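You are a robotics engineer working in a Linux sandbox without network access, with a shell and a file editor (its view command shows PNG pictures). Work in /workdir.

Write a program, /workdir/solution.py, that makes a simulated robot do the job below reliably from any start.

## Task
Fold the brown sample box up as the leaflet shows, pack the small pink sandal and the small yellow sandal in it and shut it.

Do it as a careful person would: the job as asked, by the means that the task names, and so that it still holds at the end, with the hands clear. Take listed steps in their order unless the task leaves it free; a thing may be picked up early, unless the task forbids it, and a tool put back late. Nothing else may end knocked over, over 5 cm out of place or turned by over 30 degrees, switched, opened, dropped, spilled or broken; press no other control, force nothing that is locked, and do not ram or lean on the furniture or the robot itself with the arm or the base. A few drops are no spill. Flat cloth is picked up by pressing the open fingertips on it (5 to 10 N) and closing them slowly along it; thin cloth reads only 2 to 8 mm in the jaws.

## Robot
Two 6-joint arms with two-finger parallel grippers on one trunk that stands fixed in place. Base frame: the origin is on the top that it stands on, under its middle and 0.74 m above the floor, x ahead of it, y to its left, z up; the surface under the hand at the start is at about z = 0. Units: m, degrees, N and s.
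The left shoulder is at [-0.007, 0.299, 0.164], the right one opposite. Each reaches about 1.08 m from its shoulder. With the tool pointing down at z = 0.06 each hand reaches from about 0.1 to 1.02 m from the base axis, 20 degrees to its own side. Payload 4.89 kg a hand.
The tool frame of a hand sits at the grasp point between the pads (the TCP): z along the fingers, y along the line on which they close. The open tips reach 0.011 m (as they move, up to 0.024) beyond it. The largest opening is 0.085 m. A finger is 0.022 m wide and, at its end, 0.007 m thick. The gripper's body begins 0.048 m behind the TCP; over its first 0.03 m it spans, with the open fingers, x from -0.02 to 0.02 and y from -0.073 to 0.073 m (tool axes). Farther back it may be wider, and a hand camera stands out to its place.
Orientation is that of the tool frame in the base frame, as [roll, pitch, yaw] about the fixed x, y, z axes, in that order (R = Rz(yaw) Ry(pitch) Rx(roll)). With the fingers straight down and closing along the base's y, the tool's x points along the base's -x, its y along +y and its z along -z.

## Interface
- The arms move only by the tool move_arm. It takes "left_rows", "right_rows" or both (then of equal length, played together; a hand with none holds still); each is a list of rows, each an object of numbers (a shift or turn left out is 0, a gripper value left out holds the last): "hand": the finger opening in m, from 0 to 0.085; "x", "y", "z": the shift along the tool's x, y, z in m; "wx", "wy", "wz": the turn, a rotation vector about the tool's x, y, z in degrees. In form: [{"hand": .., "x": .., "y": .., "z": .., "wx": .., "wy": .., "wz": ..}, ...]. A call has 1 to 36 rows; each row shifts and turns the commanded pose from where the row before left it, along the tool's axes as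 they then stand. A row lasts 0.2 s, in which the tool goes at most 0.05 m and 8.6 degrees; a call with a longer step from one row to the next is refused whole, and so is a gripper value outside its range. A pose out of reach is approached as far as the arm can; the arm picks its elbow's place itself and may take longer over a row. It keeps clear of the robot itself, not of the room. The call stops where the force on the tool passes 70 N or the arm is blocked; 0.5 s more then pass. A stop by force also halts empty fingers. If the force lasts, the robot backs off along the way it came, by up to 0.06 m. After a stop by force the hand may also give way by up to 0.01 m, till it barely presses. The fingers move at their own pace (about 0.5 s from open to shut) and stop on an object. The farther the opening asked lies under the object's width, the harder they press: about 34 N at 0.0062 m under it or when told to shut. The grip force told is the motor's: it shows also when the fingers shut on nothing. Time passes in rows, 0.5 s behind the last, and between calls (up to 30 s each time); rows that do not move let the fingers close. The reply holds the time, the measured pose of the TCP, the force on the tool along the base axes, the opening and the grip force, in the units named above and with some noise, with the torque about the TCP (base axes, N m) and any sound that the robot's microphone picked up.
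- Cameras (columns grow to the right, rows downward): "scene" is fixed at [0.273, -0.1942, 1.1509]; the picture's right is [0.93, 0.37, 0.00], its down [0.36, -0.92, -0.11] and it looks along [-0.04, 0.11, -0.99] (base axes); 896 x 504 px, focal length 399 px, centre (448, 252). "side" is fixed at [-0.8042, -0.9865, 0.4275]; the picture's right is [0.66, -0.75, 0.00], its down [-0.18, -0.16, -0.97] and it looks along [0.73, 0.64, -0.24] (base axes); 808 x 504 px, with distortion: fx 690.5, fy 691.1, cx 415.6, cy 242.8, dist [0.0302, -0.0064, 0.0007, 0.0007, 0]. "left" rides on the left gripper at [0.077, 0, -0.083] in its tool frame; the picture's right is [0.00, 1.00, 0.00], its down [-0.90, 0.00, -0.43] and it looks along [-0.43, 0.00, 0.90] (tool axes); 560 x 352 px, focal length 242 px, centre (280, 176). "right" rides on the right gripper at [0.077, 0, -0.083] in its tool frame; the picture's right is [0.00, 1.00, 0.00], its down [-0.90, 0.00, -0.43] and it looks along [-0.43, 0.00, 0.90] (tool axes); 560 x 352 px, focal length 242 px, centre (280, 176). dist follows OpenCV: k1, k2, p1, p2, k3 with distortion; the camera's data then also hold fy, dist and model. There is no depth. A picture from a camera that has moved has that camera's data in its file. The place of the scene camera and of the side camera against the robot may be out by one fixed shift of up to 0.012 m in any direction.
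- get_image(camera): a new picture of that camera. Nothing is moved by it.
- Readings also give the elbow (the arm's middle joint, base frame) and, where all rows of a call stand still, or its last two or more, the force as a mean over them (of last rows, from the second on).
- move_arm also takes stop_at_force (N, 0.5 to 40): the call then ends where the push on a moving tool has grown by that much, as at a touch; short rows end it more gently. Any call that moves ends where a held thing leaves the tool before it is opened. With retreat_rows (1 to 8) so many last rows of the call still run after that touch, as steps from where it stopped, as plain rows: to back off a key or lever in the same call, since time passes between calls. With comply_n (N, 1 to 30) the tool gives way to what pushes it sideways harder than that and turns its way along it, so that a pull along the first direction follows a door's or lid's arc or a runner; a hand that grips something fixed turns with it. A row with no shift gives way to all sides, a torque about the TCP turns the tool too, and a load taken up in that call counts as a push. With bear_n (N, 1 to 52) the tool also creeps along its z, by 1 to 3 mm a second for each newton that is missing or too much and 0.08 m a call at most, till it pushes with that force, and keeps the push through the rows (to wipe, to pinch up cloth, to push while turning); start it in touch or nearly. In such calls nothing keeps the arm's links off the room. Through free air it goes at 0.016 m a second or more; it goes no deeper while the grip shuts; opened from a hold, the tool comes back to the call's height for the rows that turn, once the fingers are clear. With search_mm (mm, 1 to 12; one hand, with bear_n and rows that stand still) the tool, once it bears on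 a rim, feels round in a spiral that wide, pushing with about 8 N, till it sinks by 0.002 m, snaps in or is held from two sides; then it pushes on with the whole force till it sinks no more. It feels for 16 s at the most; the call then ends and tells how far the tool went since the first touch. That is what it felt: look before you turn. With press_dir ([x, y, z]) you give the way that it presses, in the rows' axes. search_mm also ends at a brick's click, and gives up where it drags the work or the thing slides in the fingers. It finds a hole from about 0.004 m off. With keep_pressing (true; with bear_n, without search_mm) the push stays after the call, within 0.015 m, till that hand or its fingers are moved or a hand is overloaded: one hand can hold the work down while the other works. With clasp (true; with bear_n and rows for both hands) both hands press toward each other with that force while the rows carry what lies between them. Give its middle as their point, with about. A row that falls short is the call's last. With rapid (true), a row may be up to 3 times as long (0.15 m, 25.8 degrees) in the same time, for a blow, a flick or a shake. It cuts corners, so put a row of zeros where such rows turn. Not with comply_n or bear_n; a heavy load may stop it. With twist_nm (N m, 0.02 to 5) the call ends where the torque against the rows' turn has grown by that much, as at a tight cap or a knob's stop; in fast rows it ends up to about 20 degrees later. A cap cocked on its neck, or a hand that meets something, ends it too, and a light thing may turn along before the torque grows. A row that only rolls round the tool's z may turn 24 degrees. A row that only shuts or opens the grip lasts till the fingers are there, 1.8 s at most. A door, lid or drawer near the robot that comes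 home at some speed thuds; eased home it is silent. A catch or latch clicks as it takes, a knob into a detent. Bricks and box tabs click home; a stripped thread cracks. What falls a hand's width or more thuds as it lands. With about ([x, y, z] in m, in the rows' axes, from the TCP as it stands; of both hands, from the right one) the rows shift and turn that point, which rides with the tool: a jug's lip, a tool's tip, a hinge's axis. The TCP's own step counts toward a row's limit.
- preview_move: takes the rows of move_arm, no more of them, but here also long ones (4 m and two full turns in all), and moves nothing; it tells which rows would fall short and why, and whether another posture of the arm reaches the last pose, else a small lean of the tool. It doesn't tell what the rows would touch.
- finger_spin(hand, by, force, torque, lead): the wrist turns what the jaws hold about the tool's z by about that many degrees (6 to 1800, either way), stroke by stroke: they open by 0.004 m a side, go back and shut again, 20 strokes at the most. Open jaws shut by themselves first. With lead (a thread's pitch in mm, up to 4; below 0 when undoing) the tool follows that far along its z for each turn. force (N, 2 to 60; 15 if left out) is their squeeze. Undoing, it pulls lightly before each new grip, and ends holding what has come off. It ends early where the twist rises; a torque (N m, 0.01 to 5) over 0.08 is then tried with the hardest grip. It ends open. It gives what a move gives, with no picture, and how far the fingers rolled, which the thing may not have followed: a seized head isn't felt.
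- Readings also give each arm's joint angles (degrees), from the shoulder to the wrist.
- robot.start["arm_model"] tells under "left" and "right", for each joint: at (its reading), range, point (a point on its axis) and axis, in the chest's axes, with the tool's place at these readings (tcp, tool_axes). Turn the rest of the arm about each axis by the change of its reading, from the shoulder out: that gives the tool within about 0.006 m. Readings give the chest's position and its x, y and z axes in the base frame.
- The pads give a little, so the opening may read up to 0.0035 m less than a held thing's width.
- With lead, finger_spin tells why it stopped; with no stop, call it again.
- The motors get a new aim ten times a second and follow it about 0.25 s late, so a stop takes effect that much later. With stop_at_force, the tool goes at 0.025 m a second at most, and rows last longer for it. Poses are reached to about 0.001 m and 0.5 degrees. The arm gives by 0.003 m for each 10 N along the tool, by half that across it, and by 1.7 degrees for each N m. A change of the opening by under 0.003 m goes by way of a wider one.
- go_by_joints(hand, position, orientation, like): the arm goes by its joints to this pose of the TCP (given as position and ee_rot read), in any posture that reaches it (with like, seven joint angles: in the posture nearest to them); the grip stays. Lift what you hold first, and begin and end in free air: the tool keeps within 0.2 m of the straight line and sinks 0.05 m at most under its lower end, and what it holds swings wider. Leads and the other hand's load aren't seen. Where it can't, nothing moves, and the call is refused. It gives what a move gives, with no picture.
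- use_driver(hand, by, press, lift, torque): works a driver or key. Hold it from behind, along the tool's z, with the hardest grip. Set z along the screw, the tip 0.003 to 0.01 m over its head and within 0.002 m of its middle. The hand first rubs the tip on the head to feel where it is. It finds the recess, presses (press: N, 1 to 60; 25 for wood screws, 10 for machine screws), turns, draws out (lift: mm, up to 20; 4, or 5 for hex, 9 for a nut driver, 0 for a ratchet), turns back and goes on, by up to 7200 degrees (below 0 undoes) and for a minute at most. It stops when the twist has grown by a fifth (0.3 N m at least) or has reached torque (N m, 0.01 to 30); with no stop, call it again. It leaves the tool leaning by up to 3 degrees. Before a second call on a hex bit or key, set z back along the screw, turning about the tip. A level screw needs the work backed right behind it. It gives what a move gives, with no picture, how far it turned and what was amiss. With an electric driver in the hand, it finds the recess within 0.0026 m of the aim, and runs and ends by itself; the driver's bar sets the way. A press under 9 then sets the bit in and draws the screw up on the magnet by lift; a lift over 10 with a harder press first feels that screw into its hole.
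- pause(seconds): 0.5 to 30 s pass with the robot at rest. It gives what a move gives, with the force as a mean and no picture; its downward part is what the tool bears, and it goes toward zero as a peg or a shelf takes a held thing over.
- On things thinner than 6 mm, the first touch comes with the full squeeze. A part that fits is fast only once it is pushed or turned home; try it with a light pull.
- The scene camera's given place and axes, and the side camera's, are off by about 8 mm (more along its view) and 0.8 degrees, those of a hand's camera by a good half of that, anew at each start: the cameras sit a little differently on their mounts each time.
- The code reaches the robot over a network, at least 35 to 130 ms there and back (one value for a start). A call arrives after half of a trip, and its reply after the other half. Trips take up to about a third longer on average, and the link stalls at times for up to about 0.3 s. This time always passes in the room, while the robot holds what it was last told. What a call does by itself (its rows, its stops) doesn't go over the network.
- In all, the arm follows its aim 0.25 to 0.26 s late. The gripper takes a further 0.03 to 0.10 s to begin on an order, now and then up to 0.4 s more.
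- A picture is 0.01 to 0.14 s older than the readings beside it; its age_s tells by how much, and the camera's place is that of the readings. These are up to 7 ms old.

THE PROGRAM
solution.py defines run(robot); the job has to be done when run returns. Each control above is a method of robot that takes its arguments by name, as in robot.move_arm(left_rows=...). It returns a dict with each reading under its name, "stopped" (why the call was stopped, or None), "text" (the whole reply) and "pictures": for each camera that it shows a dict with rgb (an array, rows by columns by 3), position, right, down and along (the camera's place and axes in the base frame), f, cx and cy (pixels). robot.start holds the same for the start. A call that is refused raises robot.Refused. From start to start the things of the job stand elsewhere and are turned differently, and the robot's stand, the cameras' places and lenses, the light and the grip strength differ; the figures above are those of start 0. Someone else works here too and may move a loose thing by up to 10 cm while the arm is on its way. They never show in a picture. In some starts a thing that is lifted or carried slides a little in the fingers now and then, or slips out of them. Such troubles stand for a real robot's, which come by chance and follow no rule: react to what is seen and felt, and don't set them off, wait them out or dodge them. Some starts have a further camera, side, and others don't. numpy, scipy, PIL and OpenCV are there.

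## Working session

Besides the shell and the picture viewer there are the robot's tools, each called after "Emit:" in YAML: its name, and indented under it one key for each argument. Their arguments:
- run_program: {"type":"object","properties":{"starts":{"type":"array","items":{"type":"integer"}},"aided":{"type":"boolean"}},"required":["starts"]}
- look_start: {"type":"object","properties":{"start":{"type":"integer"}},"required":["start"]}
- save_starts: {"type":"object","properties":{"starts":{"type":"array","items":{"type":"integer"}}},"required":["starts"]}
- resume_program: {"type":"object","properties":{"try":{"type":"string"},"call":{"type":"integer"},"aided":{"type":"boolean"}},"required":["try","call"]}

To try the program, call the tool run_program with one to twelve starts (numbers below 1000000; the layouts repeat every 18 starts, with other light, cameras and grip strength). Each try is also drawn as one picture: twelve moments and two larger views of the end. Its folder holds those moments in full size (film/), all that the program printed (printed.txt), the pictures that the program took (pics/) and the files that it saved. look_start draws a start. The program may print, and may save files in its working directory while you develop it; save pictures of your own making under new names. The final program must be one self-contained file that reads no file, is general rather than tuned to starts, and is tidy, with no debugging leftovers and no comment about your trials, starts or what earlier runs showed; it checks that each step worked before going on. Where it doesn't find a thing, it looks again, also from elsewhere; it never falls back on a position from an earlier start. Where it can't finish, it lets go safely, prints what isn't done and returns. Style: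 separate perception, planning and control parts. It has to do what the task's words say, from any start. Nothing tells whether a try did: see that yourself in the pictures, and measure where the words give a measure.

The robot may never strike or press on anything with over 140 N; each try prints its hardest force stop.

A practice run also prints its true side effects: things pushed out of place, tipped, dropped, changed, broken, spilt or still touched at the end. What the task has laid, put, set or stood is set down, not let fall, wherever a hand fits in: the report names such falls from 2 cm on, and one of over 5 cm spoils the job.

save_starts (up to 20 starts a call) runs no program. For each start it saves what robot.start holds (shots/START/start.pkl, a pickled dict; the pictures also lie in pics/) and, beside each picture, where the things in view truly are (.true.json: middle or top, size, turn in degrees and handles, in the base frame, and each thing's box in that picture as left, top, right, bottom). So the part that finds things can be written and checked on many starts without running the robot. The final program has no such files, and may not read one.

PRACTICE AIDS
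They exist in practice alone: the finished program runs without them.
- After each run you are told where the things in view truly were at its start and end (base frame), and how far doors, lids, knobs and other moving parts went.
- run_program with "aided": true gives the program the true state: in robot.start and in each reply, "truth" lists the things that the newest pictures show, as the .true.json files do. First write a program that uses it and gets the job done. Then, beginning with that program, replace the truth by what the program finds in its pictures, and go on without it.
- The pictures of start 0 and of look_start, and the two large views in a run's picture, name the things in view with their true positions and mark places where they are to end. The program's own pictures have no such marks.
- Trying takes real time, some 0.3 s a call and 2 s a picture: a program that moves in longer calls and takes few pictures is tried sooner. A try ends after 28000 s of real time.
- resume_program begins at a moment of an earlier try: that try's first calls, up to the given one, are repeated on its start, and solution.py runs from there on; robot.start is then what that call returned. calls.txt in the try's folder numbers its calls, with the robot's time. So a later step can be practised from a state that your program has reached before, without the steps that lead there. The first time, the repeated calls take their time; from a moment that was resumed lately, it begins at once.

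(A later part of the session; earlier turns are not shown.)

```bash
cd /workdir && wc -l src/*.py && cat src/j_job.py
```

```text
    85 src/a_base.py
    90 src/a_things.py
   325 src/a_vision.py
   147 src/b_kin.py
   243 src/c_plan.py
    87 src/d_view.py
   244 src/e_fold.py
    76 src/f_pack.py
   149 src/i_ctrl.py
   521 src/j_job.py
    83 src/z_dev.py
  2050 total

# ----------------------------------------------------------------------------------------------
# Control: the folds
# ----------------------------------------------------------------------------------------------

def prise_edge(arms, hand, stroke):
    """Pushes on a flat panel's edge and takes it along upward, so that it stays ajar."""
    radius, depth = stroke.crease.reach + 0.006, 0.0025
    arms.settle(hand, stroke.start)
    for _ in range(3):
        if arms.move(hand, stroke.at(radius + FINGER, -depth, RAKE), step=0.004):
            return
        if arms.force(hand)[2] > 5:
            break
        depth += (8 - arms.force(hand)[2]) / 3500
    ground = arms.pose(hand)[0][2]
    radius -= 0.008
    for _ in range(6):
        if arms.move(hand, stroke.at(radius + FINGER, -depth, RAKE), step=0.004) or arms.pose(hand)[0][2] > ground + 0.0018:
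            return
        felt = arms.force(hand) @ stroke.crease.out
        if felt > 10:
            break
        radius -= min(0.0035, (13 - felt) / 2000)
    arms.move(hand, *stroke.prise(radius, depth))


def raise_panel(arms, hand, hold, stroke, angle):
    """Prises a panel ajar if it is flat, then takes it with the fingers' backs till it stands."""
    holder, ajar = OTHER[hand], angle > 12
    for _ in range(6):
        if not ajar:
            prise_edge(arms, hand, stroke)
        arms.must(hand, raised(stroke.start, max(arms.aim[hand][0][2] - stroke.start[0][2], 0.0)), stroke.start, step=0.02)
        if arms.move(hand, stroke.pose(15), *stroke.arc(15, 85, 7), settle=3) == OUT_OF_REACH:
            break
        ajar = arms.force(hand)[2] > 8
        if not ajar and (angle > 40 or arms.force(hand) @ stroke.crease.out > 1.2):
            return
        if arms.force(holder)[2] < 25:
            arms.bear_down(holder, hold, 40)
        if not ajar:
            arms.must(hand, raised(stroke.start, 0.04))
    raise Failed("the fingertips don't catch the panel's edge")


def fold_over(arms, hand, hold, stroke, angle, last):
    """Folds a panel far enough over that it springs back to where it belongs."""
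    arms.pin(OTHER[hand], hold, 40)
    raise_panel(arms, hand, hold, stroke, angle)
    arms.must(hand, *stroke.arc(85, last - 25, 7), *stroke.arc(last - 25, last, 4), settle=3)
    arms.must(hand, *stroke.arc(last, 50, 12), raised(stroke.pose(50), 0.07))
    arms.unpin(OTHER[hand], hold)


def pinch(arms, hand, what):
    if not 0.0012 < arms.grip(hand, 0.0, 3) < 0.007:
        raise Failed(f"the jaws missed {what}")


def twist_ear(arms, hand, hold, path, dwell):
    """Turns an ear far enough in that it springs back to where it belongs; tells whether it stayed in the jaws."""
    arms.pin(OTHER[hand], hold, 30)
    arms.must(hand, opened(path[0], 0.035))
    pinch(arms, hand, "the ear")
    arms.must(hand, *path[1:], swing=8.4, settle=dwell)
    kept, clear = arms.width(hand) > 0.0012, opened(path[-4], 0.035)
    arms.must(hand, *path[-2:-5:-1], swing=8.4)
    arms.must(hand, clear, clear, clear, backed(clear, 0.06))
    arms.unpin(OTHER[hand], hold)
    return kept


def roll_front(arms, hand, hold, stroke, angle):
    """Rolls the front wall over the ears and keeps it in the jaws."""
    arms.pin(OTHER[hand], hold, 40)
    if angle > 70:
        arms.must(hand, *stroke.catch_limp(), step=0.014)
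    else:
        raise_panel(arms, hand, hold, stroke, angle)
        arms.must(hand, *stroke.arc(85, 176, 5), *stroke.catch(), step=0.008)
    arms.must(hand, *stroke.roll(), step=0.006)
    if not 0.006 < arms.grip(hand, 0.004, 3) < 0.034:
        raise Failed("the front wall isn't between the jaws")
    arms.unpin(OTHER[hand], hold)


def press_tabs(arms, hand, rim, tabs):
    """Presses on the front wall till its tabs click home, and stays on it lightly; tells how many did."""
    clicks = 0
    arms.must(hand, raised(rim, 0.004))
    for depth in np.arange(0.004, 0.028, 0.003):
        stopped = arms.move(hand, raised(rim, -depth), step=0.004)
        clicks += arms.reading["text"].count("click")
        if stopped or clicks >= tabs or arms.force(hand)[2] > 58:
            break
    arms.must(hand, (arms.pose(hand)[0] - 0.003 * UP, *rim[1:]))
    return clicks


def lift_lid(arms, hand, hold, path):
    arms.pin(OTHER[hand], hold, 35)
    arms.must(hand, opened(path[0], 0.04))
    pinch(arms, hand, "the lid's wing")
    arms.must(hand, *path[1:], settle=23)
    clear = opened(path[6], 0.04)
    arms.must(hand, *path[-2:5:-1])
    arms.must(hand, clear, clear, clear, backed(clear, 0.06))
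    arms.unpin(OTHER[hand], hold)


def push_lid(arms, hand, hold, path):
    arms.pin(OTHER[hand], hold, 25)
    arms.must(hand, *path[:-7])
    arms.must(hand, *path[-7:-3], step=0.01)
    arms.must(hand, *path[-3:], step=0.01)
    arms.unpin(OTHER[hand], hold)


def tuck_flap(arms, hand, box, along, shove):
    """The hand that straddles the lid presses it home while the other guides the flap in."""
    axes, (over, start, middle, end) = arms.aim[hand][1], shove
    arms.must(OTHER[hand], start)
    arms.must(OTHER[hand], middle, end, step=0.006)
    arms.must(hand, straddle(box, along, axes, 11), step=0.003)
    arms.must(OTHER[hand], raised(start, 0.003), over)
    arms.must(hand, straddle(box, along, axes, -3), step=0.003, settle=3)
    position, _, opening = arms.aim[hand]
    clear = (position - 0.006 * box.v + 0.004 * UP, axes, opening)
    arms.must(hand, clear, raised(clear, 0.1))


# ----------------------------------------------------------------------------------------------
# Control: the job
# ----------------------------------------------------------------------------------------------

TRIES = 5
SHUT = {"back": 89.0, "lid": 92.0, "flap": 88.0}


def chosen(scored, what):
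    if scored[1] is None:
        raise Failed(f"no room to {what}")
    return scored[1]


class Job:
    """What is known of the box, the sandals and the table, and the steps of the work."""

    def __init__(self, robot):
        self.robot, self.arms = robot, Arms(robot)
        self.mounts, self.heaps = np.zeros(MOUNT_DOUBT.shape), None
        self.box, self.angles, self.clicks = None, dict(FLAT), 0
        self.sandals, self.packed = {}, {}
        self.guesses, self.tried, self.barred = [{}], [], None

    def room(self, box=None, without=None, lid=None, sunk=0.0):
        """The room with the box at that place, without a sandal, with the lid's sweep between two angles, and with lower heaps."""
        if self.heaps is None:
            return Room(floor=0.17)
        box, swing = box or self.box, self.angles["back"] + self.angles["lid"]
        ends, up = panel_edges(box, self.angles)
        lid = lid or (swing > 12 and (swing - 7, swing + 7))
        sandals = [sandal for colour, sandal in self.sandals.items() if colour != without] + (self.contents(box) if without else [])
        return Room([(foot - sunk * UP, top - sunk * UP, radius) for foot, top, radius in self.heaps],
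                    [part for sandal in sandals for part in sandal_parts(sandal)],
                    [(*edge, CARD / 2) for edge in ends[up]] + (lid_sweep(box, *lid) if lid else []))

    def contents(self, box):
        """Where the packed sandals lie, with the box at that place."""
        return [Place(*box.at(*sandal.origin)[:2], box.angle + sandal.angle) for sandal in self.packed.values()]

    def views(self, *cameras):
        return [View(name, self.robot.get_image(camera=name)["pictures"][name], self.mounts) for name in cameras]

    def hover(self, options, what, hands=HANDS):
        """Brings a hand to the start of the best option, with the other out of its way; returns that hand and the option's number."""
        room = self.room()
        hand, number, other = chosen(plan_alone(room, options, self.arms.stands(room, hands)), what)
        self.arms.reach(room, {hand: options[number][1][0], OTHER[hand]: other})
        return hand, number

    def peer(self, target, distance, yaw, hands=HANDS):
        """Takes a hand's camera to where it sees the target; returns its view."""
        room, options = self.room(), list(viewpoints(target, distance, yaw))
        options = [(cost, path) for cost, path in options if room.margin(Postures.along(hands[0], path), True).min() > 0] or options
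        return self.views(self.hover(options, "look", hands)[0])[0]

    def look_round(self, target):
        """Views of the target from several sides, by all cameras."""
        views = []
        for hand in HANDS[::-1]:
            self.arms.reach(self.room(), {OTHER[hand]: RESTS[OTHER[hand]][-1]})
            views += [self.peer(target, distance, yaw, (hand,)) for distance, yaw in ((0.36, 180), (0.3, -90), (0.27, 0))]
            views += self.views("scene")
        return views

    def survey(self):
        """Finds the box, the cameras' mounts, the sandals and the free part of the table."""
        self.mounts[:] = 0
        views = self.views(*CAMERAS)
        views += self.look_round(search_box(views, FLAT, *WORK_AREA, range(0, 360, 4)).at(0.02, 0.02))
        fit = Fit(views, search_box(views[3:], FLAT, *WORK_AREA, range(0, 360, 4)), FLAT, calibrate=True)
        if not fit.sound:
            raise Failed("the flat box isn't seen")
        self.box = fit.box
        self.map_table(views)

    def map_table(self, views):
        views = [*views, self.peer(vec(0.16, 0.14, 0), 0.34, 0, ("left",)), *self.views("scene")]
        self.spot_sandals(views[-2:])
        self.heaps = find_heaps(views, self.box, self.sandals.values())

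    def spot_sandals(self, views):
        """Notes where the sandals lie, if their straps aren't where they were."""
        for colour in set(COLOURS) - set(self.packed):
            known = self.sandals.get(colour)
            seen = known if known and shows_sandal(views, colour, known) else search_sandal(views, colour, *WORK_AREA)
            if seen and not (known and np.linalg.norm(seen.at(0.03, 0) - known.at(0.03, 0)) < 0.012):
                self.sandals[colour] = seen

    def find_sandal(self, colour):
        """Looks for a sandal near its last place, then all over the work area."""
        targets = [self.sandals[colour].origin] if colour in self.sandals else []
        targets += [vec(0.16, 0.14, 0), self.box.origin, vec(0.3, 0.05, 0), vec(0.08, 0.1, 0), vec(0.3, -0.3, 0)]
        for count, target in enumerate(targets):
            sandal = search_sandal([self.peer(target, 0.34, 90 * count), *self.views("scene")], colour, *WORK_AREA)
            if sandal:
                self.sandals[colour] = sandal
                return
        raise Failed(f"the {colour} sandal isn't seen")

    def look(self):
        """Finds the box and its creases' angles again, from other viewpoints too if need be."""
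        views = self.views(*CAMERAS)
        self.spot_sandals(views)
        for yaw in (180, -90, 0, 90, None):
            fit = track_box(views, self.box, self.angles, self.guesses)
            if fit.sound:
                self.box, self.angles, self.guesses = fit.box, fit.angles, [{}]
                return
            if yaw is not None:
                views = [*views[-2:], self.peer(fit.box.origin, 0.42, yaw), *self.views("scene")]
        raise Failed("the box isn't seen")

    def look_again(self):
        """Looks just before the hands touch the box."""
        before, aims = self.box, dict(self.arms.aim)
        self.look()
        if not self.box.near(before, 0.012, 4):
            raise Failed("the box isn't where it was")
        self.arms.reach(self.room(), aims)

    def persist(self, what, done, action, tries=TRIES):
        """Does a step till it is seen to be done."""
        self.tried, unsure = [], False
        for left in range(tries, -1, -1):
            try:
                if unsure:
                    self.look()
                    unsure = False
                if done():
                    return
                if left:
                    action()
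            except (Failed, self.robot.Refused) as trouble:
                print(f"Trouble with the step '{what}': {trouble}")
                self.arms.let_go()
                unsure = self.heaps is not None
        raise Failed(what)

    def drag(self, goal):
        options = list(drag_paths(self.box, goal, drag_load(self.box, self.heaps)))
        hand, number = self.hover(options, "slide the blank")
        self.look_again()
        _, start, end = options[number][1]
        self.arms.pin(hand, start, 14)
        shift = end[0] - start[0]
        shares = steps(0, 1, 1 / min(30, max(1, np.linalg.norm(shift) / 0.005)))
        self.arms.push(hand, -UP, 14, [share * shift for share in (*shares, 1, 1)])
        self.box = goal
        self.arms.settle(hand, raised(self.arms.aim[hand], 0.12))
        self.look()

    def overlap(self, boxes):
        return Room(self.heaps).crowding(boxes, self.angles)[1]

    def pull_clear(self):
        """Slides the flat blank straight out from under what lies on it, and sees how far that has come along."""
        for colour in COLOURS:
            self.clear_away(colour)
        way = min(ways_out(self.box), key=lambda way: self.overlap(way).sum())
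        self.drag(way[np.argmin(self.overlap(way))])
        self.map_table(self.look_round(self.box.at(0.05, -0.05)))

    def carry(self, goal):
        """Slides the box to the goal, or as far toward it as one grasp allows."""
        arms, room, sides = self.arms, self.room(), [side for side in (1, -1) if self.angles["side", side] > 60]
        route = plan_route(room, self.box, goal, self.angles)
        while len(route) > 1 and plan_alone(room, carry_paths(self.box, route, sides), arms.stands(room))[0] < 0:
            route = route[:len(route) * 2 // 3]
        hand, number = self.hover(list(carry_paths(self.box, route, sides)), "move the box")
        self.look_again()
        path = list(carry_paths(self.box, route, sides))[number][1]
        arms.must(hand, path[1])
        arms.must(hand, path[2], path[3], step=0.008, settle=2)
        if arms.width(hand) < 0.0012:
            raise Failed("the jaws missed the side wall")
        self.box = route[-1]
        arms.must(hand, *path[4:], settle=1)
        position, axes, _ = arms.aim[hand]
        clear = (position + 0.016 * np.sign(self.box.local(position)[0]) * self.box.u, axes, 0.07)
        arms.must(hand, (position, axes, 0.035), (position, axes, 0.035), clear, clear, backed(clear, 0.07))

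    def bring(self, place, options, sweep, lid, hands):
        """Moves the box to the place, or near it, where the panels have room to swing and the arms to work."""
        flat = max(self.angles["side", 1], self.angles["side", -1]) < 60
        places = places_round(self.box, 0.1, (0,)) if flat else places_round(place or self.box, 0.03, (0, 8, -8))
        if not flat and self.box.near(places[0], 0.012, 5):
            places.insert(0, self.box)
        high = np.max([self.room().crowding(places, {**self.angles, **angles})[0] for angles in sweep], 0)
        low = self.room().crowding(places, self.angles)[1]
        goal = chosen(plan_place(places, np.maximum(high - 0.004, 0) + np.maximum(low - low[0] - 0.01, 0),
                                 lambda box: plan_pair(self.room(box, lid=lid), options(box), hands)[0],
                                 AMPLE / 2 if self.tried[:-1] else FAIR), "work on the box")
        for _ in range(4):
            if self.box.near(goal, 0.008, 180 if flat else 2):
                return
            (self.drag if flat else self.carry)(goal)

    def set_up(self, place, options, sweep=({},), lid=None, hands=HANDS):
        """Gets the box and both hands ready for one of the options; returns the working hand, the other's hold and the detail."""
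        for colour in COLOURS:
            self.clear_away(colour)
        self.bring(place, options, sweep, lid, hands)
        ways = list(options(self.box))
        hand, number, hold = chosen(plan_pair(self.room(lid=lid), ways, hands, self.tried[:-1]), "work on the box")
        self.tried.append((hand, number))
        self.arms.reach(self.room(), {hand: ways[number][1][0], OTHER[hand]: backed(ways[number][2][hold][1], HOVER)})
        self.look_again()
        _, _, holds, detail = list(options(self.box))[number]
        return hand, holds[hold][1], detail

    def expect(self, *guesses):
        """Tells the next look how the creases may stand; they may also be as they were."""
        self.guesses = [*guesses, {}]

    def fold_panel(self, crease, place, options, last, *guesses):
        sweep = [{crease: angle} for angle in (14, 45, 90, last - 30)]
        hand, hold, stroke = self.set_up(place, lambda box: options(box, last), sweep)
        self.expect(*guesses, {crease: 30.0})
        fold_over(self.arms, hand, hold, stroke, self.angles[crease], last)
        self.look()

    def fold_side(self, side, place):
        self.fold_panel(("side", side), place, lambda box, last: side_strokes(box, side, last), SIDE_FOLD,
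                        {("side", side): 90.0, ("ear", side, 1): -39.0, ("ear", side, -1): -39.0})

    def fold_wing(self, side, place):
        self.fold_panel(("wing", side), place, lambda box, last: wing_strokes(box, side, last), WING_FOLD, {("wing", side): 90.0})

    def fold_flap(self, place):
        self.fold_panel("flap", place, flap_strokes, FLAP_FOLD, {"flap": float(FLAP_REST)})

    def fold_ear(self, side, end, place):
        ear = ("ear", side, end)
        hand, hold, path = self.set_up(place, lambda box: ear_twists(box, side, end, self.angles[ear]))
        self.expect({ear: 90.0}, {ear: 20.0})
        if not twist_ear(self.arms, hand, hold, path, 24 if end < 0 else 5):
            self.expect({ear: 45.0}, {ear: 15.0})
        self.look()

    def fold_front(self, place):
        arms = self.arms
        hand, hold, stroke = self.set_up(place, front_strokes, [{"inner": 90}, {"front": 45, "inner": 90}], hands=("left",))
        self.expect({"front": 90.0, "top": 85.0, "inner": 95.0}, {"front": 50.0, "top": 35.0, "inner": 65.0},
                    {"front": 50.0, "top": 3.0, "inner": 54.0}, {"inner": 45.0})
        roll_front(arms, hand, hold, stroke, self.angles["front"] + self.angles["top"] + self.angles["inner"])
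        self.press_rim(1, {OTHER[hand]: [arms.aim[hand]]})
        for side in (-1, 1):
            if self.clicks == 1:
                self.press_rim(side, arms.stands(self.room()))

    def press_rim(self, side, stands):
        """Presses the front wall home on one side; the other hand, if it holds the wall, lets go meanwhile."""
        arms, options = self.arms, list(rim_presses(self.box, side))
        hand, number, other = chosen(plan_alone(self.room(), options, stands), "press the tabs home")
        over, rim = options[number][1]
        arms.reach(self.room(), {hand: over, OTHER[hand]: other})
        self.clicks += press_tabs(arms, hand, rim, 2 - self.clicks)
        if other[0][2] < RIM:
            arms.grip(OTHER[hand], 0.035, 3)
            arms.must(OTHER[hand], raised(arms.aim[OTHER[hand]], 0.08), step=0.02)
        arms.must(hand, raised(rim, 0.008), over)
        self.look()

    def raise_back(self, place):
        hand, hold, path = self.set_up(place, lambda box: lid_lifts(box, self.angles["back"] + 0.6 * self.angles["lid"], self.contents(box)),
                                       lid=(0, 90))
        self.expect({"back": 35.0, "lid": 0.0})
        lift_lid(self.arms, hand, hold, path)
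        self.look()

    def shut_lid(self, place):
        arms = self.arms
        if self.angles["back"] + 0.6 * self.angles["lid"] < 24:
            self.raise_back(place)
        hand, hold, (path, along) = self.set_up(place, lid_pushes, lid=(0, 180 - TUCK_GAP), hands=("right",))
        self.expect(SHUT, {"back": 68.0, "lid": 53.0}, {"back": 85.0, "lid": 65.0})
        push_lid(arms, hand, hold, path)
        room, options = self.room(lid=(175 - TUCK_GAP, 180 - TUCK_GAP)), list(flap_shoves(self.box, along))
        shove = options[chosen(plan_alone(room, options, {OTHER[hand]: [arms.aim[hand]]}), "tuck the flap in")[1]][1]
        arms.reach(room, {OTHER[hand]: shove[0]})
        tuck_flap(arms, hand, self.box, along, shove)
        self.robot.pause(seconds=3)
        self.look()

    def move_sandal(self, colour, goals, grips, sunk=0.0):
        """Takes a sandal to one of the goals and sets it down there; returns False if there is no way to."""
        arms, room, sandal = self.arms, self.room(without=colour, sunk=sunk), self.sandals[colour]
        choice = plan_transfer(room, sandal, goals, grips, arms.stands(room), self.barred)[1] if goals else None
        if choice is None:
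            return False
        hand, grip, (_, goal, ground), other = choice
        arms.reach(room, {hand: sandal_path(sandal, grip)[0], OTHER[hand]: other})
        seen = search_sandal(self.views(hand), colour, sandal.origin[:2] - 0.03, sandal.origin[:2] + 0.03)
        if seen is None or not seen.near(sandal, 0.02, 12):
            self.find_sandal(colour)
            raise Failed(f"the {colour} sandal isn't where it was")
        over, pick = sandal_path(seen, grip, CARD * (off_blank(self.box, seen.origin) < 0))
        above, place = (opened(pose, 0.01) for pose in sandal_path(goal, grip, ground))
        self.barred = grip.part
        arms.must(hand, raised(pick, 0.06), step=0.025)
        arms.must(hand, pick, step=0.005, stop_at_force=20)
        self.barred = None
        gripped = arms.force(hand)[2] < 6 and arms.grip(hand, 0.01, 3) > 0.02
        if gripped:
            self.carry_sandal(room, hand, opened(over, 0.01), above, place)
            gripped = arms.width(hand) > 0.02
        arms.grip(hand, np.clip(arms.width(hand) + 0.008, pick[2] - 0.006, 0.085), 3)
        arms.must(hand, raised(arms.aim[hand], max(0.0, over[0][2] - arms.aim[hand][0][2])))
        self.sandals[colour] = gripped and search_sandal(self.views(hand), colour, goal.origin[:2] - 0.05, goal.origin[:2] + 0.05) or seen
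        if self.sandals[colour] is seen:
            self.find_sandal(colour)
            raise Failed(f"the jaws missed the {colour} sandal or lost it")
        return True

    def carry_sandal(self, room, hand, over, above, place):
        """Takes what the jaws hold to its place; if the way is barred, it is put back."""
        arms, pick = self.arms, self.arms.aim[hand]
        try:
            arms.must(hand, over, step=0.025)
            if arms.width(hand) > 0.02:
                arms.reach(room, {hand: above}, SANDAL_REACH)
            if arms.width(hand) > 0.02:
                arms.must(hand, raised(place, 0.02), step=0.025)
                arms.move(hand, raised(place, 0.0005), step=0.008)
        except Failed:
            arms.move(hand, raised(arms.aim[hand], over[0][2] - arms.aim[hand][0][2]), over, pick, step=0.025)
            raise

    def park(self, colour, boxes):
        """Puts a sandal on a free place. Where that is tight, it looks closely, leaves the heaps less room, or moves the other one."""
        for sunk in (0.0, 0.02, 0.04):
            if self.move_sandal(colour, parking_goals(self.room(without=colour), boxes, 0.008 + 0.4 * sunk), GRIPS, sunk):
                return
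            self.find_sandal(colour)
        for other in set(self.sandals) - {colour}:
            goals = parking_goals(self.room(without=other), boxes, 0.016)
            self.move_sandal(other, [goal for goal in goals if not goal[1].near(self.sandals[other], 0.05, 181)], GRIPS, 0.02)
        raise Failed(f"no room to put the {colour} sandal aside")

    def clear_away(self, colour):
        """Puts a sandal aside if it lies where the box will need room."""
        boxes = [self.box, *(WORK_PLACES if self.angles["back"] < 12 else ())]
        for _ in range(0 if colour in self.packed else TRIES):
            if colour not in self.sandals:
                self.find_sandal(colour)
            if room_beside(self.sandals[colour], boxes) > 0.012:
                return
            self.park(colour, boxes)

    def pack(self, colour):
        self.look()
        goals = packing_goals(self.box, self.contents(self.box))
        if self.move_sandal(colour, goals, [grip for grip in GRIPS if abs(grip.lean) < 40 and abs(grip.tilt) < 10]):
            self.look()
            if lies_in(self.box, self.sandals[colour]):
                sandal = self.sandals.pop(colour)
                self.packed[colour] = Place(*self.box.local(sandal.origin)[:2], sandal.angle - self.box.angle)
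        else:
            self.park(colour, [self.box])

    def work(self):
        def stands(crease, least):
            return lambda: self.angles[crease] > least

        self.persist("find the box", lambda: self.heaps is not None, self.survey, 3)
        self.persist("pull the blank clear", lambda: self.overlap([self.box])[0] < 0.008, self.pull_clear)
        self.persist("fold the left side up", stands(("side", 1), 78), lambda: self.fold_side(1, None), 8)
        self.persist("fold the right side up", stands(("side", -1), 78), lambda: self.fold_side(-1, SIDE_PLACE))
        for side, end, place in ((1, 1, SIDE_PLACE), (1, -1, SIDE_PLACE), (-1, 1, SIDE_PLACE), (-1, -1, FRONT_PLACE)):
            self.persist("turn an ear in", stands(("ear", side, end), 70), lambda: self.fold_ear(side, end, place))
        self.persist("roll the front wall in", lambda: self.clicks and self.angles["front"] > 78, lambda: self.fold_front(FRONT_PLACE))
        self.persist("fold the left wing", stands(("wing", 1), 78), lambda: self.fold_wing(1, FLAP_PLACE))
        self.persist("fold the flap", stands("flap", 45), lambda: self.fold_flap(FLAP_PLACE))
        self.persist("fold the right wing", stands(("wing", -1), 78), lambda: self.fold_wing(-1, WING_PLACE))
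        self.persist("raise the back wall", stands("back", 27), lambda: self.raise_back(LID_PLACE))
        for colour in COLOURS:
            self.persist(f"pack the {colour} sandal", lambda: colour in self.packed, lambda: self.pack(colour), 8)
        self.persist("shut the lid", lambda: self.angles["back"] + self.angles["lid"] > 172, lambda: self.shut_lid(LID_PLACE))


def run(robot):
    job = Job(robot)
    try:
        job.work()
        print("The box is folded, packed and shut.")
    except (Failed, robot.Refused) as trouble:
        job.arms.let_go()
        print(f"Not done: {trouble}, and the steps after it.")
```

```bash
cd /workdir && cat src/d_view.py && cat exp/sides.py && cat tools/b.sh tools/final.sh tools/jobof.py
```

```text
# ----------------------------------------------------------------------------------------------
# Planning: looks and moves of the whole box
# ----------------------------------------------------------------------------------------------

HAND_CAMERA, SIGHT = vec(0.077, 0, -0.083), unit(vec(-0.22, 0, 0.97))
SIDE_PLACE, FRONT_PLACE, FLAP_PLACE = Place(0.2, -0.135, 28), Place(0.16, -0.13, -4), Place(0.16, -0.19, 45)
WING_PLACE, LID_PLACE = Place(0.155, -0.195, 65), Place(0.19, -0.13, 37)
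WORK_PLACES = (SIDE_PLACE, FRONT_PLACE, FLAP_PLACE, WING_PLACE, LID_PLACE)


def viewpoints(target, distance, yaw):
    """Tool poses from which the hand's camera sees the target above the fingers, with the camera side near that yaw."""
    for aside in (0, 45, -45, 90, -90, 135, -135, 180):
        for lean, toward in ((0, 0), *((20, toward) for toward in range(0, 360, 45))):
            axes = pointing_down(yaw + aside, lean, toward)
            yield abs(aside) * 1e-4 + lean * 2e-4, [(target - axes @ (distance * SIGHT + HAND_CAMERA), axes, 0.0)]


def places_round(place, reach, turns):
    """Places round the given one, the nearest first."""
    shifts = [(x, y, swing) for x in np.linspace(-reach, reach, 9) for y in np.linspace(-reach, reach, 9) for swing in turns]
    shifts.sort(key=lambda shift: math.hypot(shift[0], shift[1], 0.003 * shift[2]))
    return [Place(place.origin[0] + x, place.origin[1] + y, place.angle + swing) for x, y, swing in shifts]


def ways_out(place):
    """For each course, the places along a straight way from the given one."""
    return [[Place(*(place.origin + far * heading(course))[:2], place.angle) for far in steps(0, 0.11, 0.01)]
            for course in range(0, 360, 10)]


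def plan_place(places, crowding, margin_at, enough):
    """The least crowded of the places that leaves the arms enough margin, else the best compromise; returns its score and the place."""
    best, tested = (-1.0, None), []
    for i in np.argsort(crowding, kind="stable"):
        if len(tested) < 25 and not any(places[i].near(other, 0.016, 1) for other in tested):
            margin = margin_at(places[i])
            if margin > HOPELESS:
                score = min(margin, AMPLE / 2) + 5 * min(margin, FAIR) - 0.5 * crowding[i]
                best = max(best, (score, places[i]), key=lambda scored: scored[0])
            if margin >= (AMPLE / 2 if tested else enough):
                break
            tested.append(places[i])
    return best


def plan_route(room, box, goal, angles):
    """The box's places on its way to the goal, bent aside where that keeps it off other things."""
    swing, shift = wrap(goal.angle - box.angle), goal.origin - box.origin
    shares, routes = steps(0, 1, 1 / max(1, abs(swing) / 7, np.linalg.norm(shift) / 0.02)), []
    for bend in grid_over((-0.05, -0.05), (5, 5), 0.025).reshape(-1, 3):
        route = [Place(*(box.origin + share * shift + sind(180 * share) * bend)[:2], box.angle + share * swing) for share in shares]
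        high, low = room.crowding(route, angles)
        routes.append((np.mean(20 * high + low) + 0.3 * np.linalg.norm(bend), route))
    return min(routes, key=lambda costed: costed[0])[1]


def drag_load(box, heaps):
    """The point at which the flat blank resists sliding: its middle, or nearer a heap that lies on it."""
    depths = [Room([heap]).crowding([box], FLAT)[1][0] for heap in heaps]
    upon = [heaps[np.argmax(depths)][0] * vec(1, 1, 0)] if max(depths, default=0) > FRINGE else []
    return np.mean([box.at(0, -0.06), *upon * 2], 0)


def drag_paths(box, goal, load):
    """Closed fingertips slide the flat blank, in line with its load if they can. The card lags behind them."""
    shift = 1.45 * (goal.origin - box.origin)
    for u in (0, 0.05, -0.05):
        for v in (0.04, 0, -0.04, -0.115, -0.18, -0.23):
            for yaw in range(0, 360, 45):
                start = tip_pose(box.at(u, v, CARD), pointing_down(yaw))
                lever = abs(cross(unit(shift), box.at(u, v) - load)[2])
                yield 0.03 * lever + 0.006 * abs(u + 0.3 * shift @ box.u), [raised(start, HOVER), start, (start[0] + shift, *start[1:])]


def carry_paths(box, route, sides):
    """The box is slid along the route by a side wall."""
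    for side in sides:
        for along in (0.0, 0.03, -0.03):
            for camera in (1, -1):
                crease = side_crease(box, side)
                held = crease.grasp(90, along, camera, 0.0)
                start = (held[0] + 0.016 * crease.out, held[1], 0.07)
                yield abs(along) * 0.05, [backed(start, 0.06), start, (*held[:2], 0.035), held] + [
                    side_crease(stage, side).grasp(90, along, camera, 0.0) for stage in route]

def main(spy,job):
    global ways_out
    import random
    old=job.persist
    def p(what,*a):
        if what=="turn an ear in": raise Failed('stop')
        old(what,*a)
    job.persist=p
    od=job.drag
    def d(goal):
        log('DRAG',fmt(job.box),'->',fmt(goal),'overlap',job.overlap([job.box,goal]).round(3)); spy.mark(); od(goal)
        log('CORNERS',spy.T['grey t-shirt'])
    job.drag=d
    ow=ways_out; n=[0]; course=random.choice([24,26,27,27,28])
    def w(b):
        n[0]+=1
        return [ow(b)[course]] if n[0]==1 and b.angle>60 else ow(b)
    ways_out=w
    job.work()
#!/bin/bash
# b.sh exp.py [run call]
cd /workdir; cat src/[a-y]_*.py src/z_dev.py $1 > solution.py
python3 - $2 $3 >> solution.py <<'Q'
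import sys,json,glob
r=None
if len(sys.argv)>2:
    for f in glob.glob('runs/%s*/**/aims.txt'%sys.argv[1],recursive=True):
        for l in open(f):
            j=json.loads(l)
            if j[0]==int(sys.argv[2]): r=j
    assert r
print('RESUME=',r)
Q
python3 -m py_compile solution.py; date
#!/bin/bash
cd /workdir; cat src/[a-y]_*.py > solution.py; python3 -c "import ast;ast.parse(open('/workdir/solution.py').read())"; wc solution.py; md5sum solution.py; date
exec(open('/workdir/tools/looks.py').read())
class J(Job):
    def __init__(s): pass
def job_of(run,k):
    st=state(run,k); j=J(); vars(j).update(st); j.box=Place(*j.box); j.sandals={c:Place(*p) for c,p in j.sandals.items()}; j.packed={c:Place(*p) for c,p in j.packed.items()}; return j
```

```bash
cd /workdir && cat src/c_plan.py && cat src/a_things.py
```

```text
# ----------------------------------------------------------------------------------------------
# Planning: the room, the box and free paths
# ----------------------------------------------------------------------------------------------

FRINGE = 0.025
RESTS = {"left": [(vec(0.3, 0.3, 0.3), pointing_down(180), 0.0)],
         "right": [(vec(0.36, -0.42, 0.3), pointing_down(180), 0.0), (vec(-0.225, -0.64, 0.35), pointing_down(38), 0.0)]}


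def panel_edges(box, angles):
    """The two ends of each panel's edges, and which of these edges are raised."""
    corners = [(slab[::2] + slab[1::2]) / 2 @ axes.T + origin for slab, axes, origin in zip(SLABS, *panel_frames(box, angles))]
    ends = np.concatenate([np.stack([ring, np.roll(ring, -1, 0)], 1) for ring in corners])
    return ends, ends[..., 2].mean(1) > 0.011


def sandal_parts(sandal):
    return [(sandal.at(-0.048, 0), sandal.at(0, 0), 0.02), (sandal.at(0.02, 0, 0.003), sandal.at(0.042, 0, 0.003), 0.027)]


class Room:
    """What there is to keep clear of: heaps and loose things, the box's raised panels, and what lies beyond the work area."""

    def __init__(self, heaps=(), loose=(), walls=(), floor=0.075):
        self.things, self.walls, self.floor = [*heaps, *loose], list(walls), floor
        self.fringed = [*((*heap[:2], heap[2] + FRINGE) for heap in heaps), *loose]

    def margin(self, postures, walls=False):
        ends, radii = postures.part(FOREARM_LINK)
        x, y, z = np.moveaxis(ends, -1, 0)
        beyond = np.maximum((0.7 * z - np.maximum(x - 0.49, -0.72 - y)) / 1.22, z - 0.27)
        margins = [postures.own_margin(), (beyond.min(-1) - radii).min(-1)]
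        if self.things:
            margins.append(capsule_gap((ends, radii), capsules(self.things)))
        if walls and self.walls:
            margins += [capsule_gap(postures.part(1, HAND_LINK), capsules(self.walls)) - 0.025,
                        capsule_gap(postures.part(HAND_LINK), capsules(self.walls))]
        return np.min(margins, 0)

    def scores(self, postures, costs, walls=False):
        """The least margin along each path, less its cost; a jump of the wrist counts as a failure."""
        jumps = (np.abs(np.diff(postures.q, axis=-2)) > 120).any((-1, -2))
        return np.where(jumps, -1.0, np.minimum(self.margin(postures, walls).min(-1), 0.03)) - costs

    def crowding(self, boxes, angles):
        """For each of the box's places, how deep its raised edges and its flat ones get into other things."""
        ends, up = panel_edges(Place(0, 0, 0), angles)
        ends = np.array([ends @ box.axes.T + box.origin for box in boxes])[:, :, None]
        raised_gaps = capsule_gap((ends[:, up], vec(0.006)), capsules(self.fringed + POLE + FOOTINGS))
        flat_gaps = capsule_gap((ends[:, ~up], vec(0.0)), capsules(self.fringed)) if self.things else np.zeros((len(boxes), 0))
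        return -raised_gaps.min(1, initial=0.0), -flat_gaps.min(1, initial=0.0)


def free_path(start, goal, margins):
    """Joint angles from start to goal along which none of margins(q) gets worse than at the ends."""
    least = margins(np.array([start, goal])).min(0, initial=0.0) - 0.002

    def reach(a, b):
        shares = steps(0, 1, 2.5 / max(2.5, np.abs(b - a).max()))
        blocked = (margins(a + (b - a) * shares[:, None]) < least).any(1)
        return np.argmax(blocked) / len(shares) if blocked.any() else 1.0

    if reach(start, goal) == 1.0:
        return [start, goal]
    rng = np.random.default_rng(1)
    low = np.maximum(np.minimum(start, goal) - vec(35, 35, 45, 45, 30, 40), JOINT_RANGE[:, 0])
    high = np.minimum(np.maximum(start, goal) + vec(35, 35, 45, 45, 30, 40), JOINT_RANGE[:, 1])
    low[4], high[4] = max(low[4], 20), min(high[4], 160)
    weight = vec(1, 1, 1, 0.5, 0.5, 0.2)
    trees = [([start], [-1]), ([goal], [-1])]

    def grow(tree, target):
        near = int(np.argmin(np.abs((np.array(tree[0]) - target) * weight).sum(1)))
        share = reach(tree[0][near], target)
        if share > 0:
            tree[0].append(tree[0][near] + (target - tree[0][near]) * (share if share == 1.0 else 0.8 * share))
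            tree[1].append(near)
        return share

    def branch(tree):
        nodes, i = [], len(tree[0]) - 1
        while i >= 0:
            nodes.append(tree[0][i])
            i = tree[1][i]
        return nodes

    for count in range(400):
        first, second = trees[count % 2], trees[1 - count % 2]
        if grow(first, rng.uniform(low, high)) > 0 and grow(second, first[0][-1]) == 1.0:
            path = branch(trees[0])[::-1] + branch(trees[1])[1:]
            for _ in range(40):
                if len(path) < 3:
                    break
                i = int(rng.integers(len(path) - 2))
                j = int(rng.integers(i + 1, len(path) - 1))
                a = path[i] + (path[i + 1] - path[i]) * rng.uniform() ** 2
                b = path[j + 1] + (path[j] - path[j + 1]) * rng.uniform() ** 2
                if reach(path[i], path[j + 1]) == 1.0:
                    path = path[:i + 1] + path[j + 1:]
                elif reach(a, b) == 1.0:
                    path = path[:i + 1] + [a, b] + path[j + 1:]
            return path
    return None


def plan_travel(room, hand, start, goal, other, load=0.0):
    """Tool poses that lead through free air from start to goal, or None; load tells how far a held thing stands out."""
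    opening, other = max(start[2], goal[2]), Postures.along(OTHER[hand], [other])
    ends = Postures.along(hand, [(*end[:2], opening) for end in (start, goal)])
    lowest = min(room.floor + load / 2, ends.lowest(HAND_LINK).min())

    def margins(q):
        postures = Postures(hand, q, opening)
        spare = [room.margin(postures, True), postures.margin_to(other) - 0.012, postures.lowest(HAND_LINK) - lowest]
        if load:
            held = np.repeat(postures.positions[:, None, None], 2, 2)
            spare.append(capsule_gap((held, vec(load)), capsules(POLE + FOOTINGS + room.walls)))
        return np.column_stack(spare)

    if not ends.reached.all() or ends.margin_to(other)[0, 1] < -0.006:
        return None
    corners = free_path(*ends.q[0], margins)
    if corners is None:
        return None
    path, last = [], start
    joints = np.array([a + (b - a) * share for a, b in zip(corners, corners[1:])
                       for share in steps(0, 1, 1 / max(1.0, np.abs(b - a).max()))])
    dense = [(position, axes, goal[2]) for position, axes in zip(*forward_kinematics(hand, joints)[:2])]
    for here, ahead in zip(dense, dense[1:]):
        if np.linalg.norm(ahead[0] - last[0]) > 0.047 or np.trace(last[1].T @ ahead[1]) < 1 + 2 * cosd(8.2):
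            path.append(here)
            last = here
    return path + [goal]


def free_rests(room, hand):
    return [pose for pose in RESTS[hand] if room.margin(Postures.along(hand, [pose]), True).min() > 0]


def plan_legs(room, aims, goals, load=0.0):
    """The travels (hand, path) that bring both hands to their goals; one may first have to make way."""
    orders = [[(hand, goals[hand]), (OTHER[hand], goals[OTHER[hand]])] for hand in HANDS[::-1]]
    orders += [[(hand, rest), (OTHER[hand], goals[OTHER[hand]]), (hand, goals[hand])]
               for hand in HANDS for rest in free_rests(room, hand)]
    for order in orders:
        now, legs = dict(aims), []
        for hand, goal in order:
            if not alike(now[hand], goal):
                legs.append((hand, plan_travel(room, hand, now[hand], goal, now[OTHER[hand]], load)))
                now[hand] = goal
                if legs[-1][1] is None:
                    break
        else:
            return legs
    return None


def alike(first, second):
    return np.linalg.norm(first[0] - second[0]) < 0.012 and np.trace(first[1].T @ second[1]) > 1 + 2 * cosd(5)


def tip_pose(tip, axes, opening=0.0):
    """The tool pose that has the middle between the fingertips at tip."""
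    return tip - tip_reach(opening) * axes[:, 2], axes, opening


def opened(pose, opening):
    return pose[0], pose[1], opening


def backed(pose, distance):
    return pose[0] - distance * pose[1][:, 2], pose[1], pose[2]


def raised(pose, height):
    return pose[0] + height * UP, pose[1], pose[2]


LEANING = [(lean, pointing_down(yaw, lean, toward)) for lean in (0, 17, 34)
           for toward in (range(0, 360, 45) if lean else (0,)) for yaw in range(0, 360, 45)]
TIPS, HOVER = vec(0.011, 0.007, 0), 0.08
HOPELESS, FAIR, AMPLE = -0.005, 0.0, 0.016


def touching(spot, normal, axes):
    """The pose in which the closed fingertips touch a surface at the spot."""
    return tip_pose(spot + axes @ (TIPS * np.clip(20 * normal @ axes, -1, 1)), axes)


def pins(spots, cost=0.0):
    """The ways (cost, pose) to press the fingertips down on one of the spots."""
    return [(cost + lean * 1e-4, touching(spot, UP, axes)) for spot in spots for lean, axes in LEANING]


def usable_holds(room, hand, holds):
    """Those of the holds that the hand can take: their numbers, postures (on the card and over it) and scores."""
    costs, poses = zip(*holds)
    postures = Postures.along(hand, *[(pose, backed(pose, HOVER), raised(pose, 0.012)) for pose in poses])
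    scores = np.minimum(room.scores(postures[:, :1], vec(*costs)), room.scores(postures[:, 1:], vec(*costs), True))
    kept = np.flatnonzero(scores > HOPELESS)
    return kept, postures[kept, 0], postures[kept, 1], scores[kept]


def plan_pair(room, options, hands=HANDS, shunned=()):
    """The best of the options (cost, path, holds, detail): one hand follows the path while the other takes a hold.

    Returns its score, and the working hand with the numbers of the option and of the hold."""
    options, best, usable = list(options), (HOPELESS, None), {}
    postures = {hand: Postures.along(hand, *[option[1] for option in options]) for hand in hands}
    ranked = sorted(((own - 0.01 * ((hand, i) in shunned), hand, i) for hand in hands
                     for i, own in enumerate(room.scores(postures[hand], vec(*[option[0] for option in options])))), reverse=True)
    for own, hand, i in ranked:
        if own <= best[0] or best[0] >= AMPLE:
            break
        holds = options[i][2]
        if (hand, id(holds)) not in usable:
            usable[hand, id(holds)] = usable_holds(room, OTHER[hand], holds)
        numbers, pressing, hovering, margins = usable[hand, id(holds)]
        if len(numbers):
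            margins = np.min([margins, pressing.margin_to(postures[hand][i]), hovering.margin_to(postures[hand][i, :1])], 0)
            if margins.max() > best[0]:
                best = (min(own, margins.max()), (hand, i, numbers[np.argmax(margins)]))
    return best


def plan_alone(room, options, stands, walls=False):
    """The best of the options (cost, path) for one hand; stands tells, for each hand that may work, where the other may stand.

    Returns its score, and the working hand with the option's number and the other hand's pose."""
    options, best = list(options), (HOPELESS, None)
    for hand, others in stands.items():
        postures = Postures.along(hand, *[path for _, path in options])
        costs = vec(*[cost for cost, _ in options])
        own = room.scores(postures, costs, walls)
        kept = np.flatnonzero(own > best[0])
        for rank, other in enumerate(others if len(kept) else ()):
            apart = postures[kept].margin_to(Postures.along(OTHER[hand], [other])).min(-1)
            margins = np.minimum(own[kept], apart + 0.01 - costs[kept]) - 0.003 * rank - (apart < 0)
            if margins.max() > best[0]:
                best = (margins.max(), (hand, kept[np.argmax(margins)], other))
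    return best


# ----------------------------------------------------------------------------------------------
# The box and the sandals
# ----------------------------------------------------------------------------------------------

CARD = 0.003
HALF_U, HALF_V, WALL, RIM = 0.1015, 0.0865, 0.058, 0.061
EAR_V, EAR = 0.083, 0.06
INNER_V, INNER = 0.151, 0.056
LID_V, LID, FLAP_V, FLAP = -0.145, 0.1625, -0.3075, 0.05
WING_U, WING = 0.097, 0.0495
WING_OUTLINE = [(0.005, 0), (0.009, 0.012), (0.021, 0.025), (0.04, 0.038), (0.059, WING), (0.137, WING), (0.159, 0)]
EAR_OUTLINE = [(0, 0.003), (EAR, 0.003), (EAR, 0.047), (0.042, 0.057), (0, 0.057)]

COLOURS = ("pink", "yellow")
SOLE, SOLE_TOP = np.array([(-67, 0), (-62, 12), (-51, 18), (-20, 20), (6, 24), (28, 26), (44, 23), (58, 12), (68, -4), (68, -17),
                           (60, -22), (36, -26), (20, -26), (4, -20), (-13, -13), (-34, -19), (-50, -19), (-62, -12)]) / 1000, 0.011


class Failed(Exception):
    """A step that can't be done or didn't work."""


class Place:
    """A place and turn on the table. Of the box, u runs to its left side and v to its front wall; of a sandal, u to its toe."""

    def __init__(self, x, y, angle):
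        self.origin, self.angle = vec(x, y, 0.0), wrap(angle)
        self.u, self.v = heading(angle), heading(angle + 90)
        self.axes = np.column_stack([self.u, self.v, UP])

    def at(self, u, v, z=0.0):
        return self.origin + u * self.u + v * self.v + z * UP

    def local(self, points):
        return (points - self.origin) @ self.axes

    def near(self, other, distance, angle):
        return np.linalg.norm(other.origin - self.origin) < distance and abs(wrap(other.angle - self.angle)) < angle


def mirrored(half):
    return half + [(-u, v) for u, v in half[::-1]]


def blank():
    """The flat blank: for each convex panel its parent, a point of its crease, the way out from there, and its outline."""
    panels = {
        "base": (None, (0, 0), (0, 1), mirrored([(HALF_U, -HALF_V), (HALF_U, HALF_V)])),
        "front": ("base", (0, HALF_V), (0, 1), mirrored([(0.103, HALF_V), (0.103, 0.1445)])),
        "top": ("front", (0, 0.1445), (0, 1), mirrored([(0.103, 0.1445), (0.099, INNER_V)])),
        "inner": ("top", (0, INNER_V), (0, 1), mirrored([(0.099, INNER_V), (0.096, INNER_V + INNER)])),
        "back": ("base", (0, -HALF_V), (0, -1), mirrored([(0.103, -HALF_V), (0.103, LID_V)])),
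        "lid": ("back", (0, LID_V), (0, -1), mirrored([(WING_U, LID_V), (WING_U, FLAP_V)])),
        "flap": ("lid", (0, FLAP_V), (0, -1), mirrored([(0.092, FLAP_V), (0.081, FLAP_V - FLAP)])),
    }
    for s in (1, -1):
        inner, outer = s * HALF_U, s * (HALF_U + WALL)
        panels["side", s] = ("base", (inner, 0), (s, 0), [(inner, -EAR_V), (outer, -EAR_V), (outer, EAR_V), (inner, EAR_V)])
        panels["wing", s] = ("lid", (s * WING_U, 0), (s, 0), [(s * (WING_U + out), LID_V - far) for far, out in WING_OUTLINE])
        for e in (1, -1):
            panels["ear", s, e] = (("side", s), (0, e * EAR_V), (0, e),
                                   [(s * (HALF_U + up), e * (EAR_V + far)) for far, up in EAR_OUTLINE])
    return panels


PANELS = blank()
CREASES = list(PANELS)[1:]
EARS = [crease for crease in CREASES if crease[0] == "ear"]
SLABS = [np.array([(u, v, z) for u, v in panel[3] for z in (0, CARD)]) for panel in PANELS.values()]
FLAT = dict.fromkeys(CREASES, 0.0)


def panel_frames(box, angles):
    """For each panel, the turn and the shift that take it from the flat blank to where it is."""
    frames = {"base": (box.axes, box.origin)}
    for name in CREASES:
        parent, hinge, out, _ = PANELS[name]
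        fold, hinge = turn(vec(out[1], -out[0], 0), angles[name]), vec(*hinge, CARD / 2)
        axes, origin = frames[parent]
        frames[name] = (axes @ fold, origin + axes @ (hinge - fold @ hinge))
    return np.array([axes for axes, _ in frames.values()]), np.array([origin for _, origin in frames.values()])


def off_blank(box, points):
    """How far the points lie outside the flat blank."""
    u, v, _ = np.moveaxis(box.local(points), -1, 0)
    return np.min([np.max([abs(u) - half, v - front, back - v], 0) for half, back, front in (
        (HALF_U + WALL, FLAP_V, EAR_V + EAR), (HALF_U, FLAP_V - FLAP, INNER_V + INNER))], 0)
```

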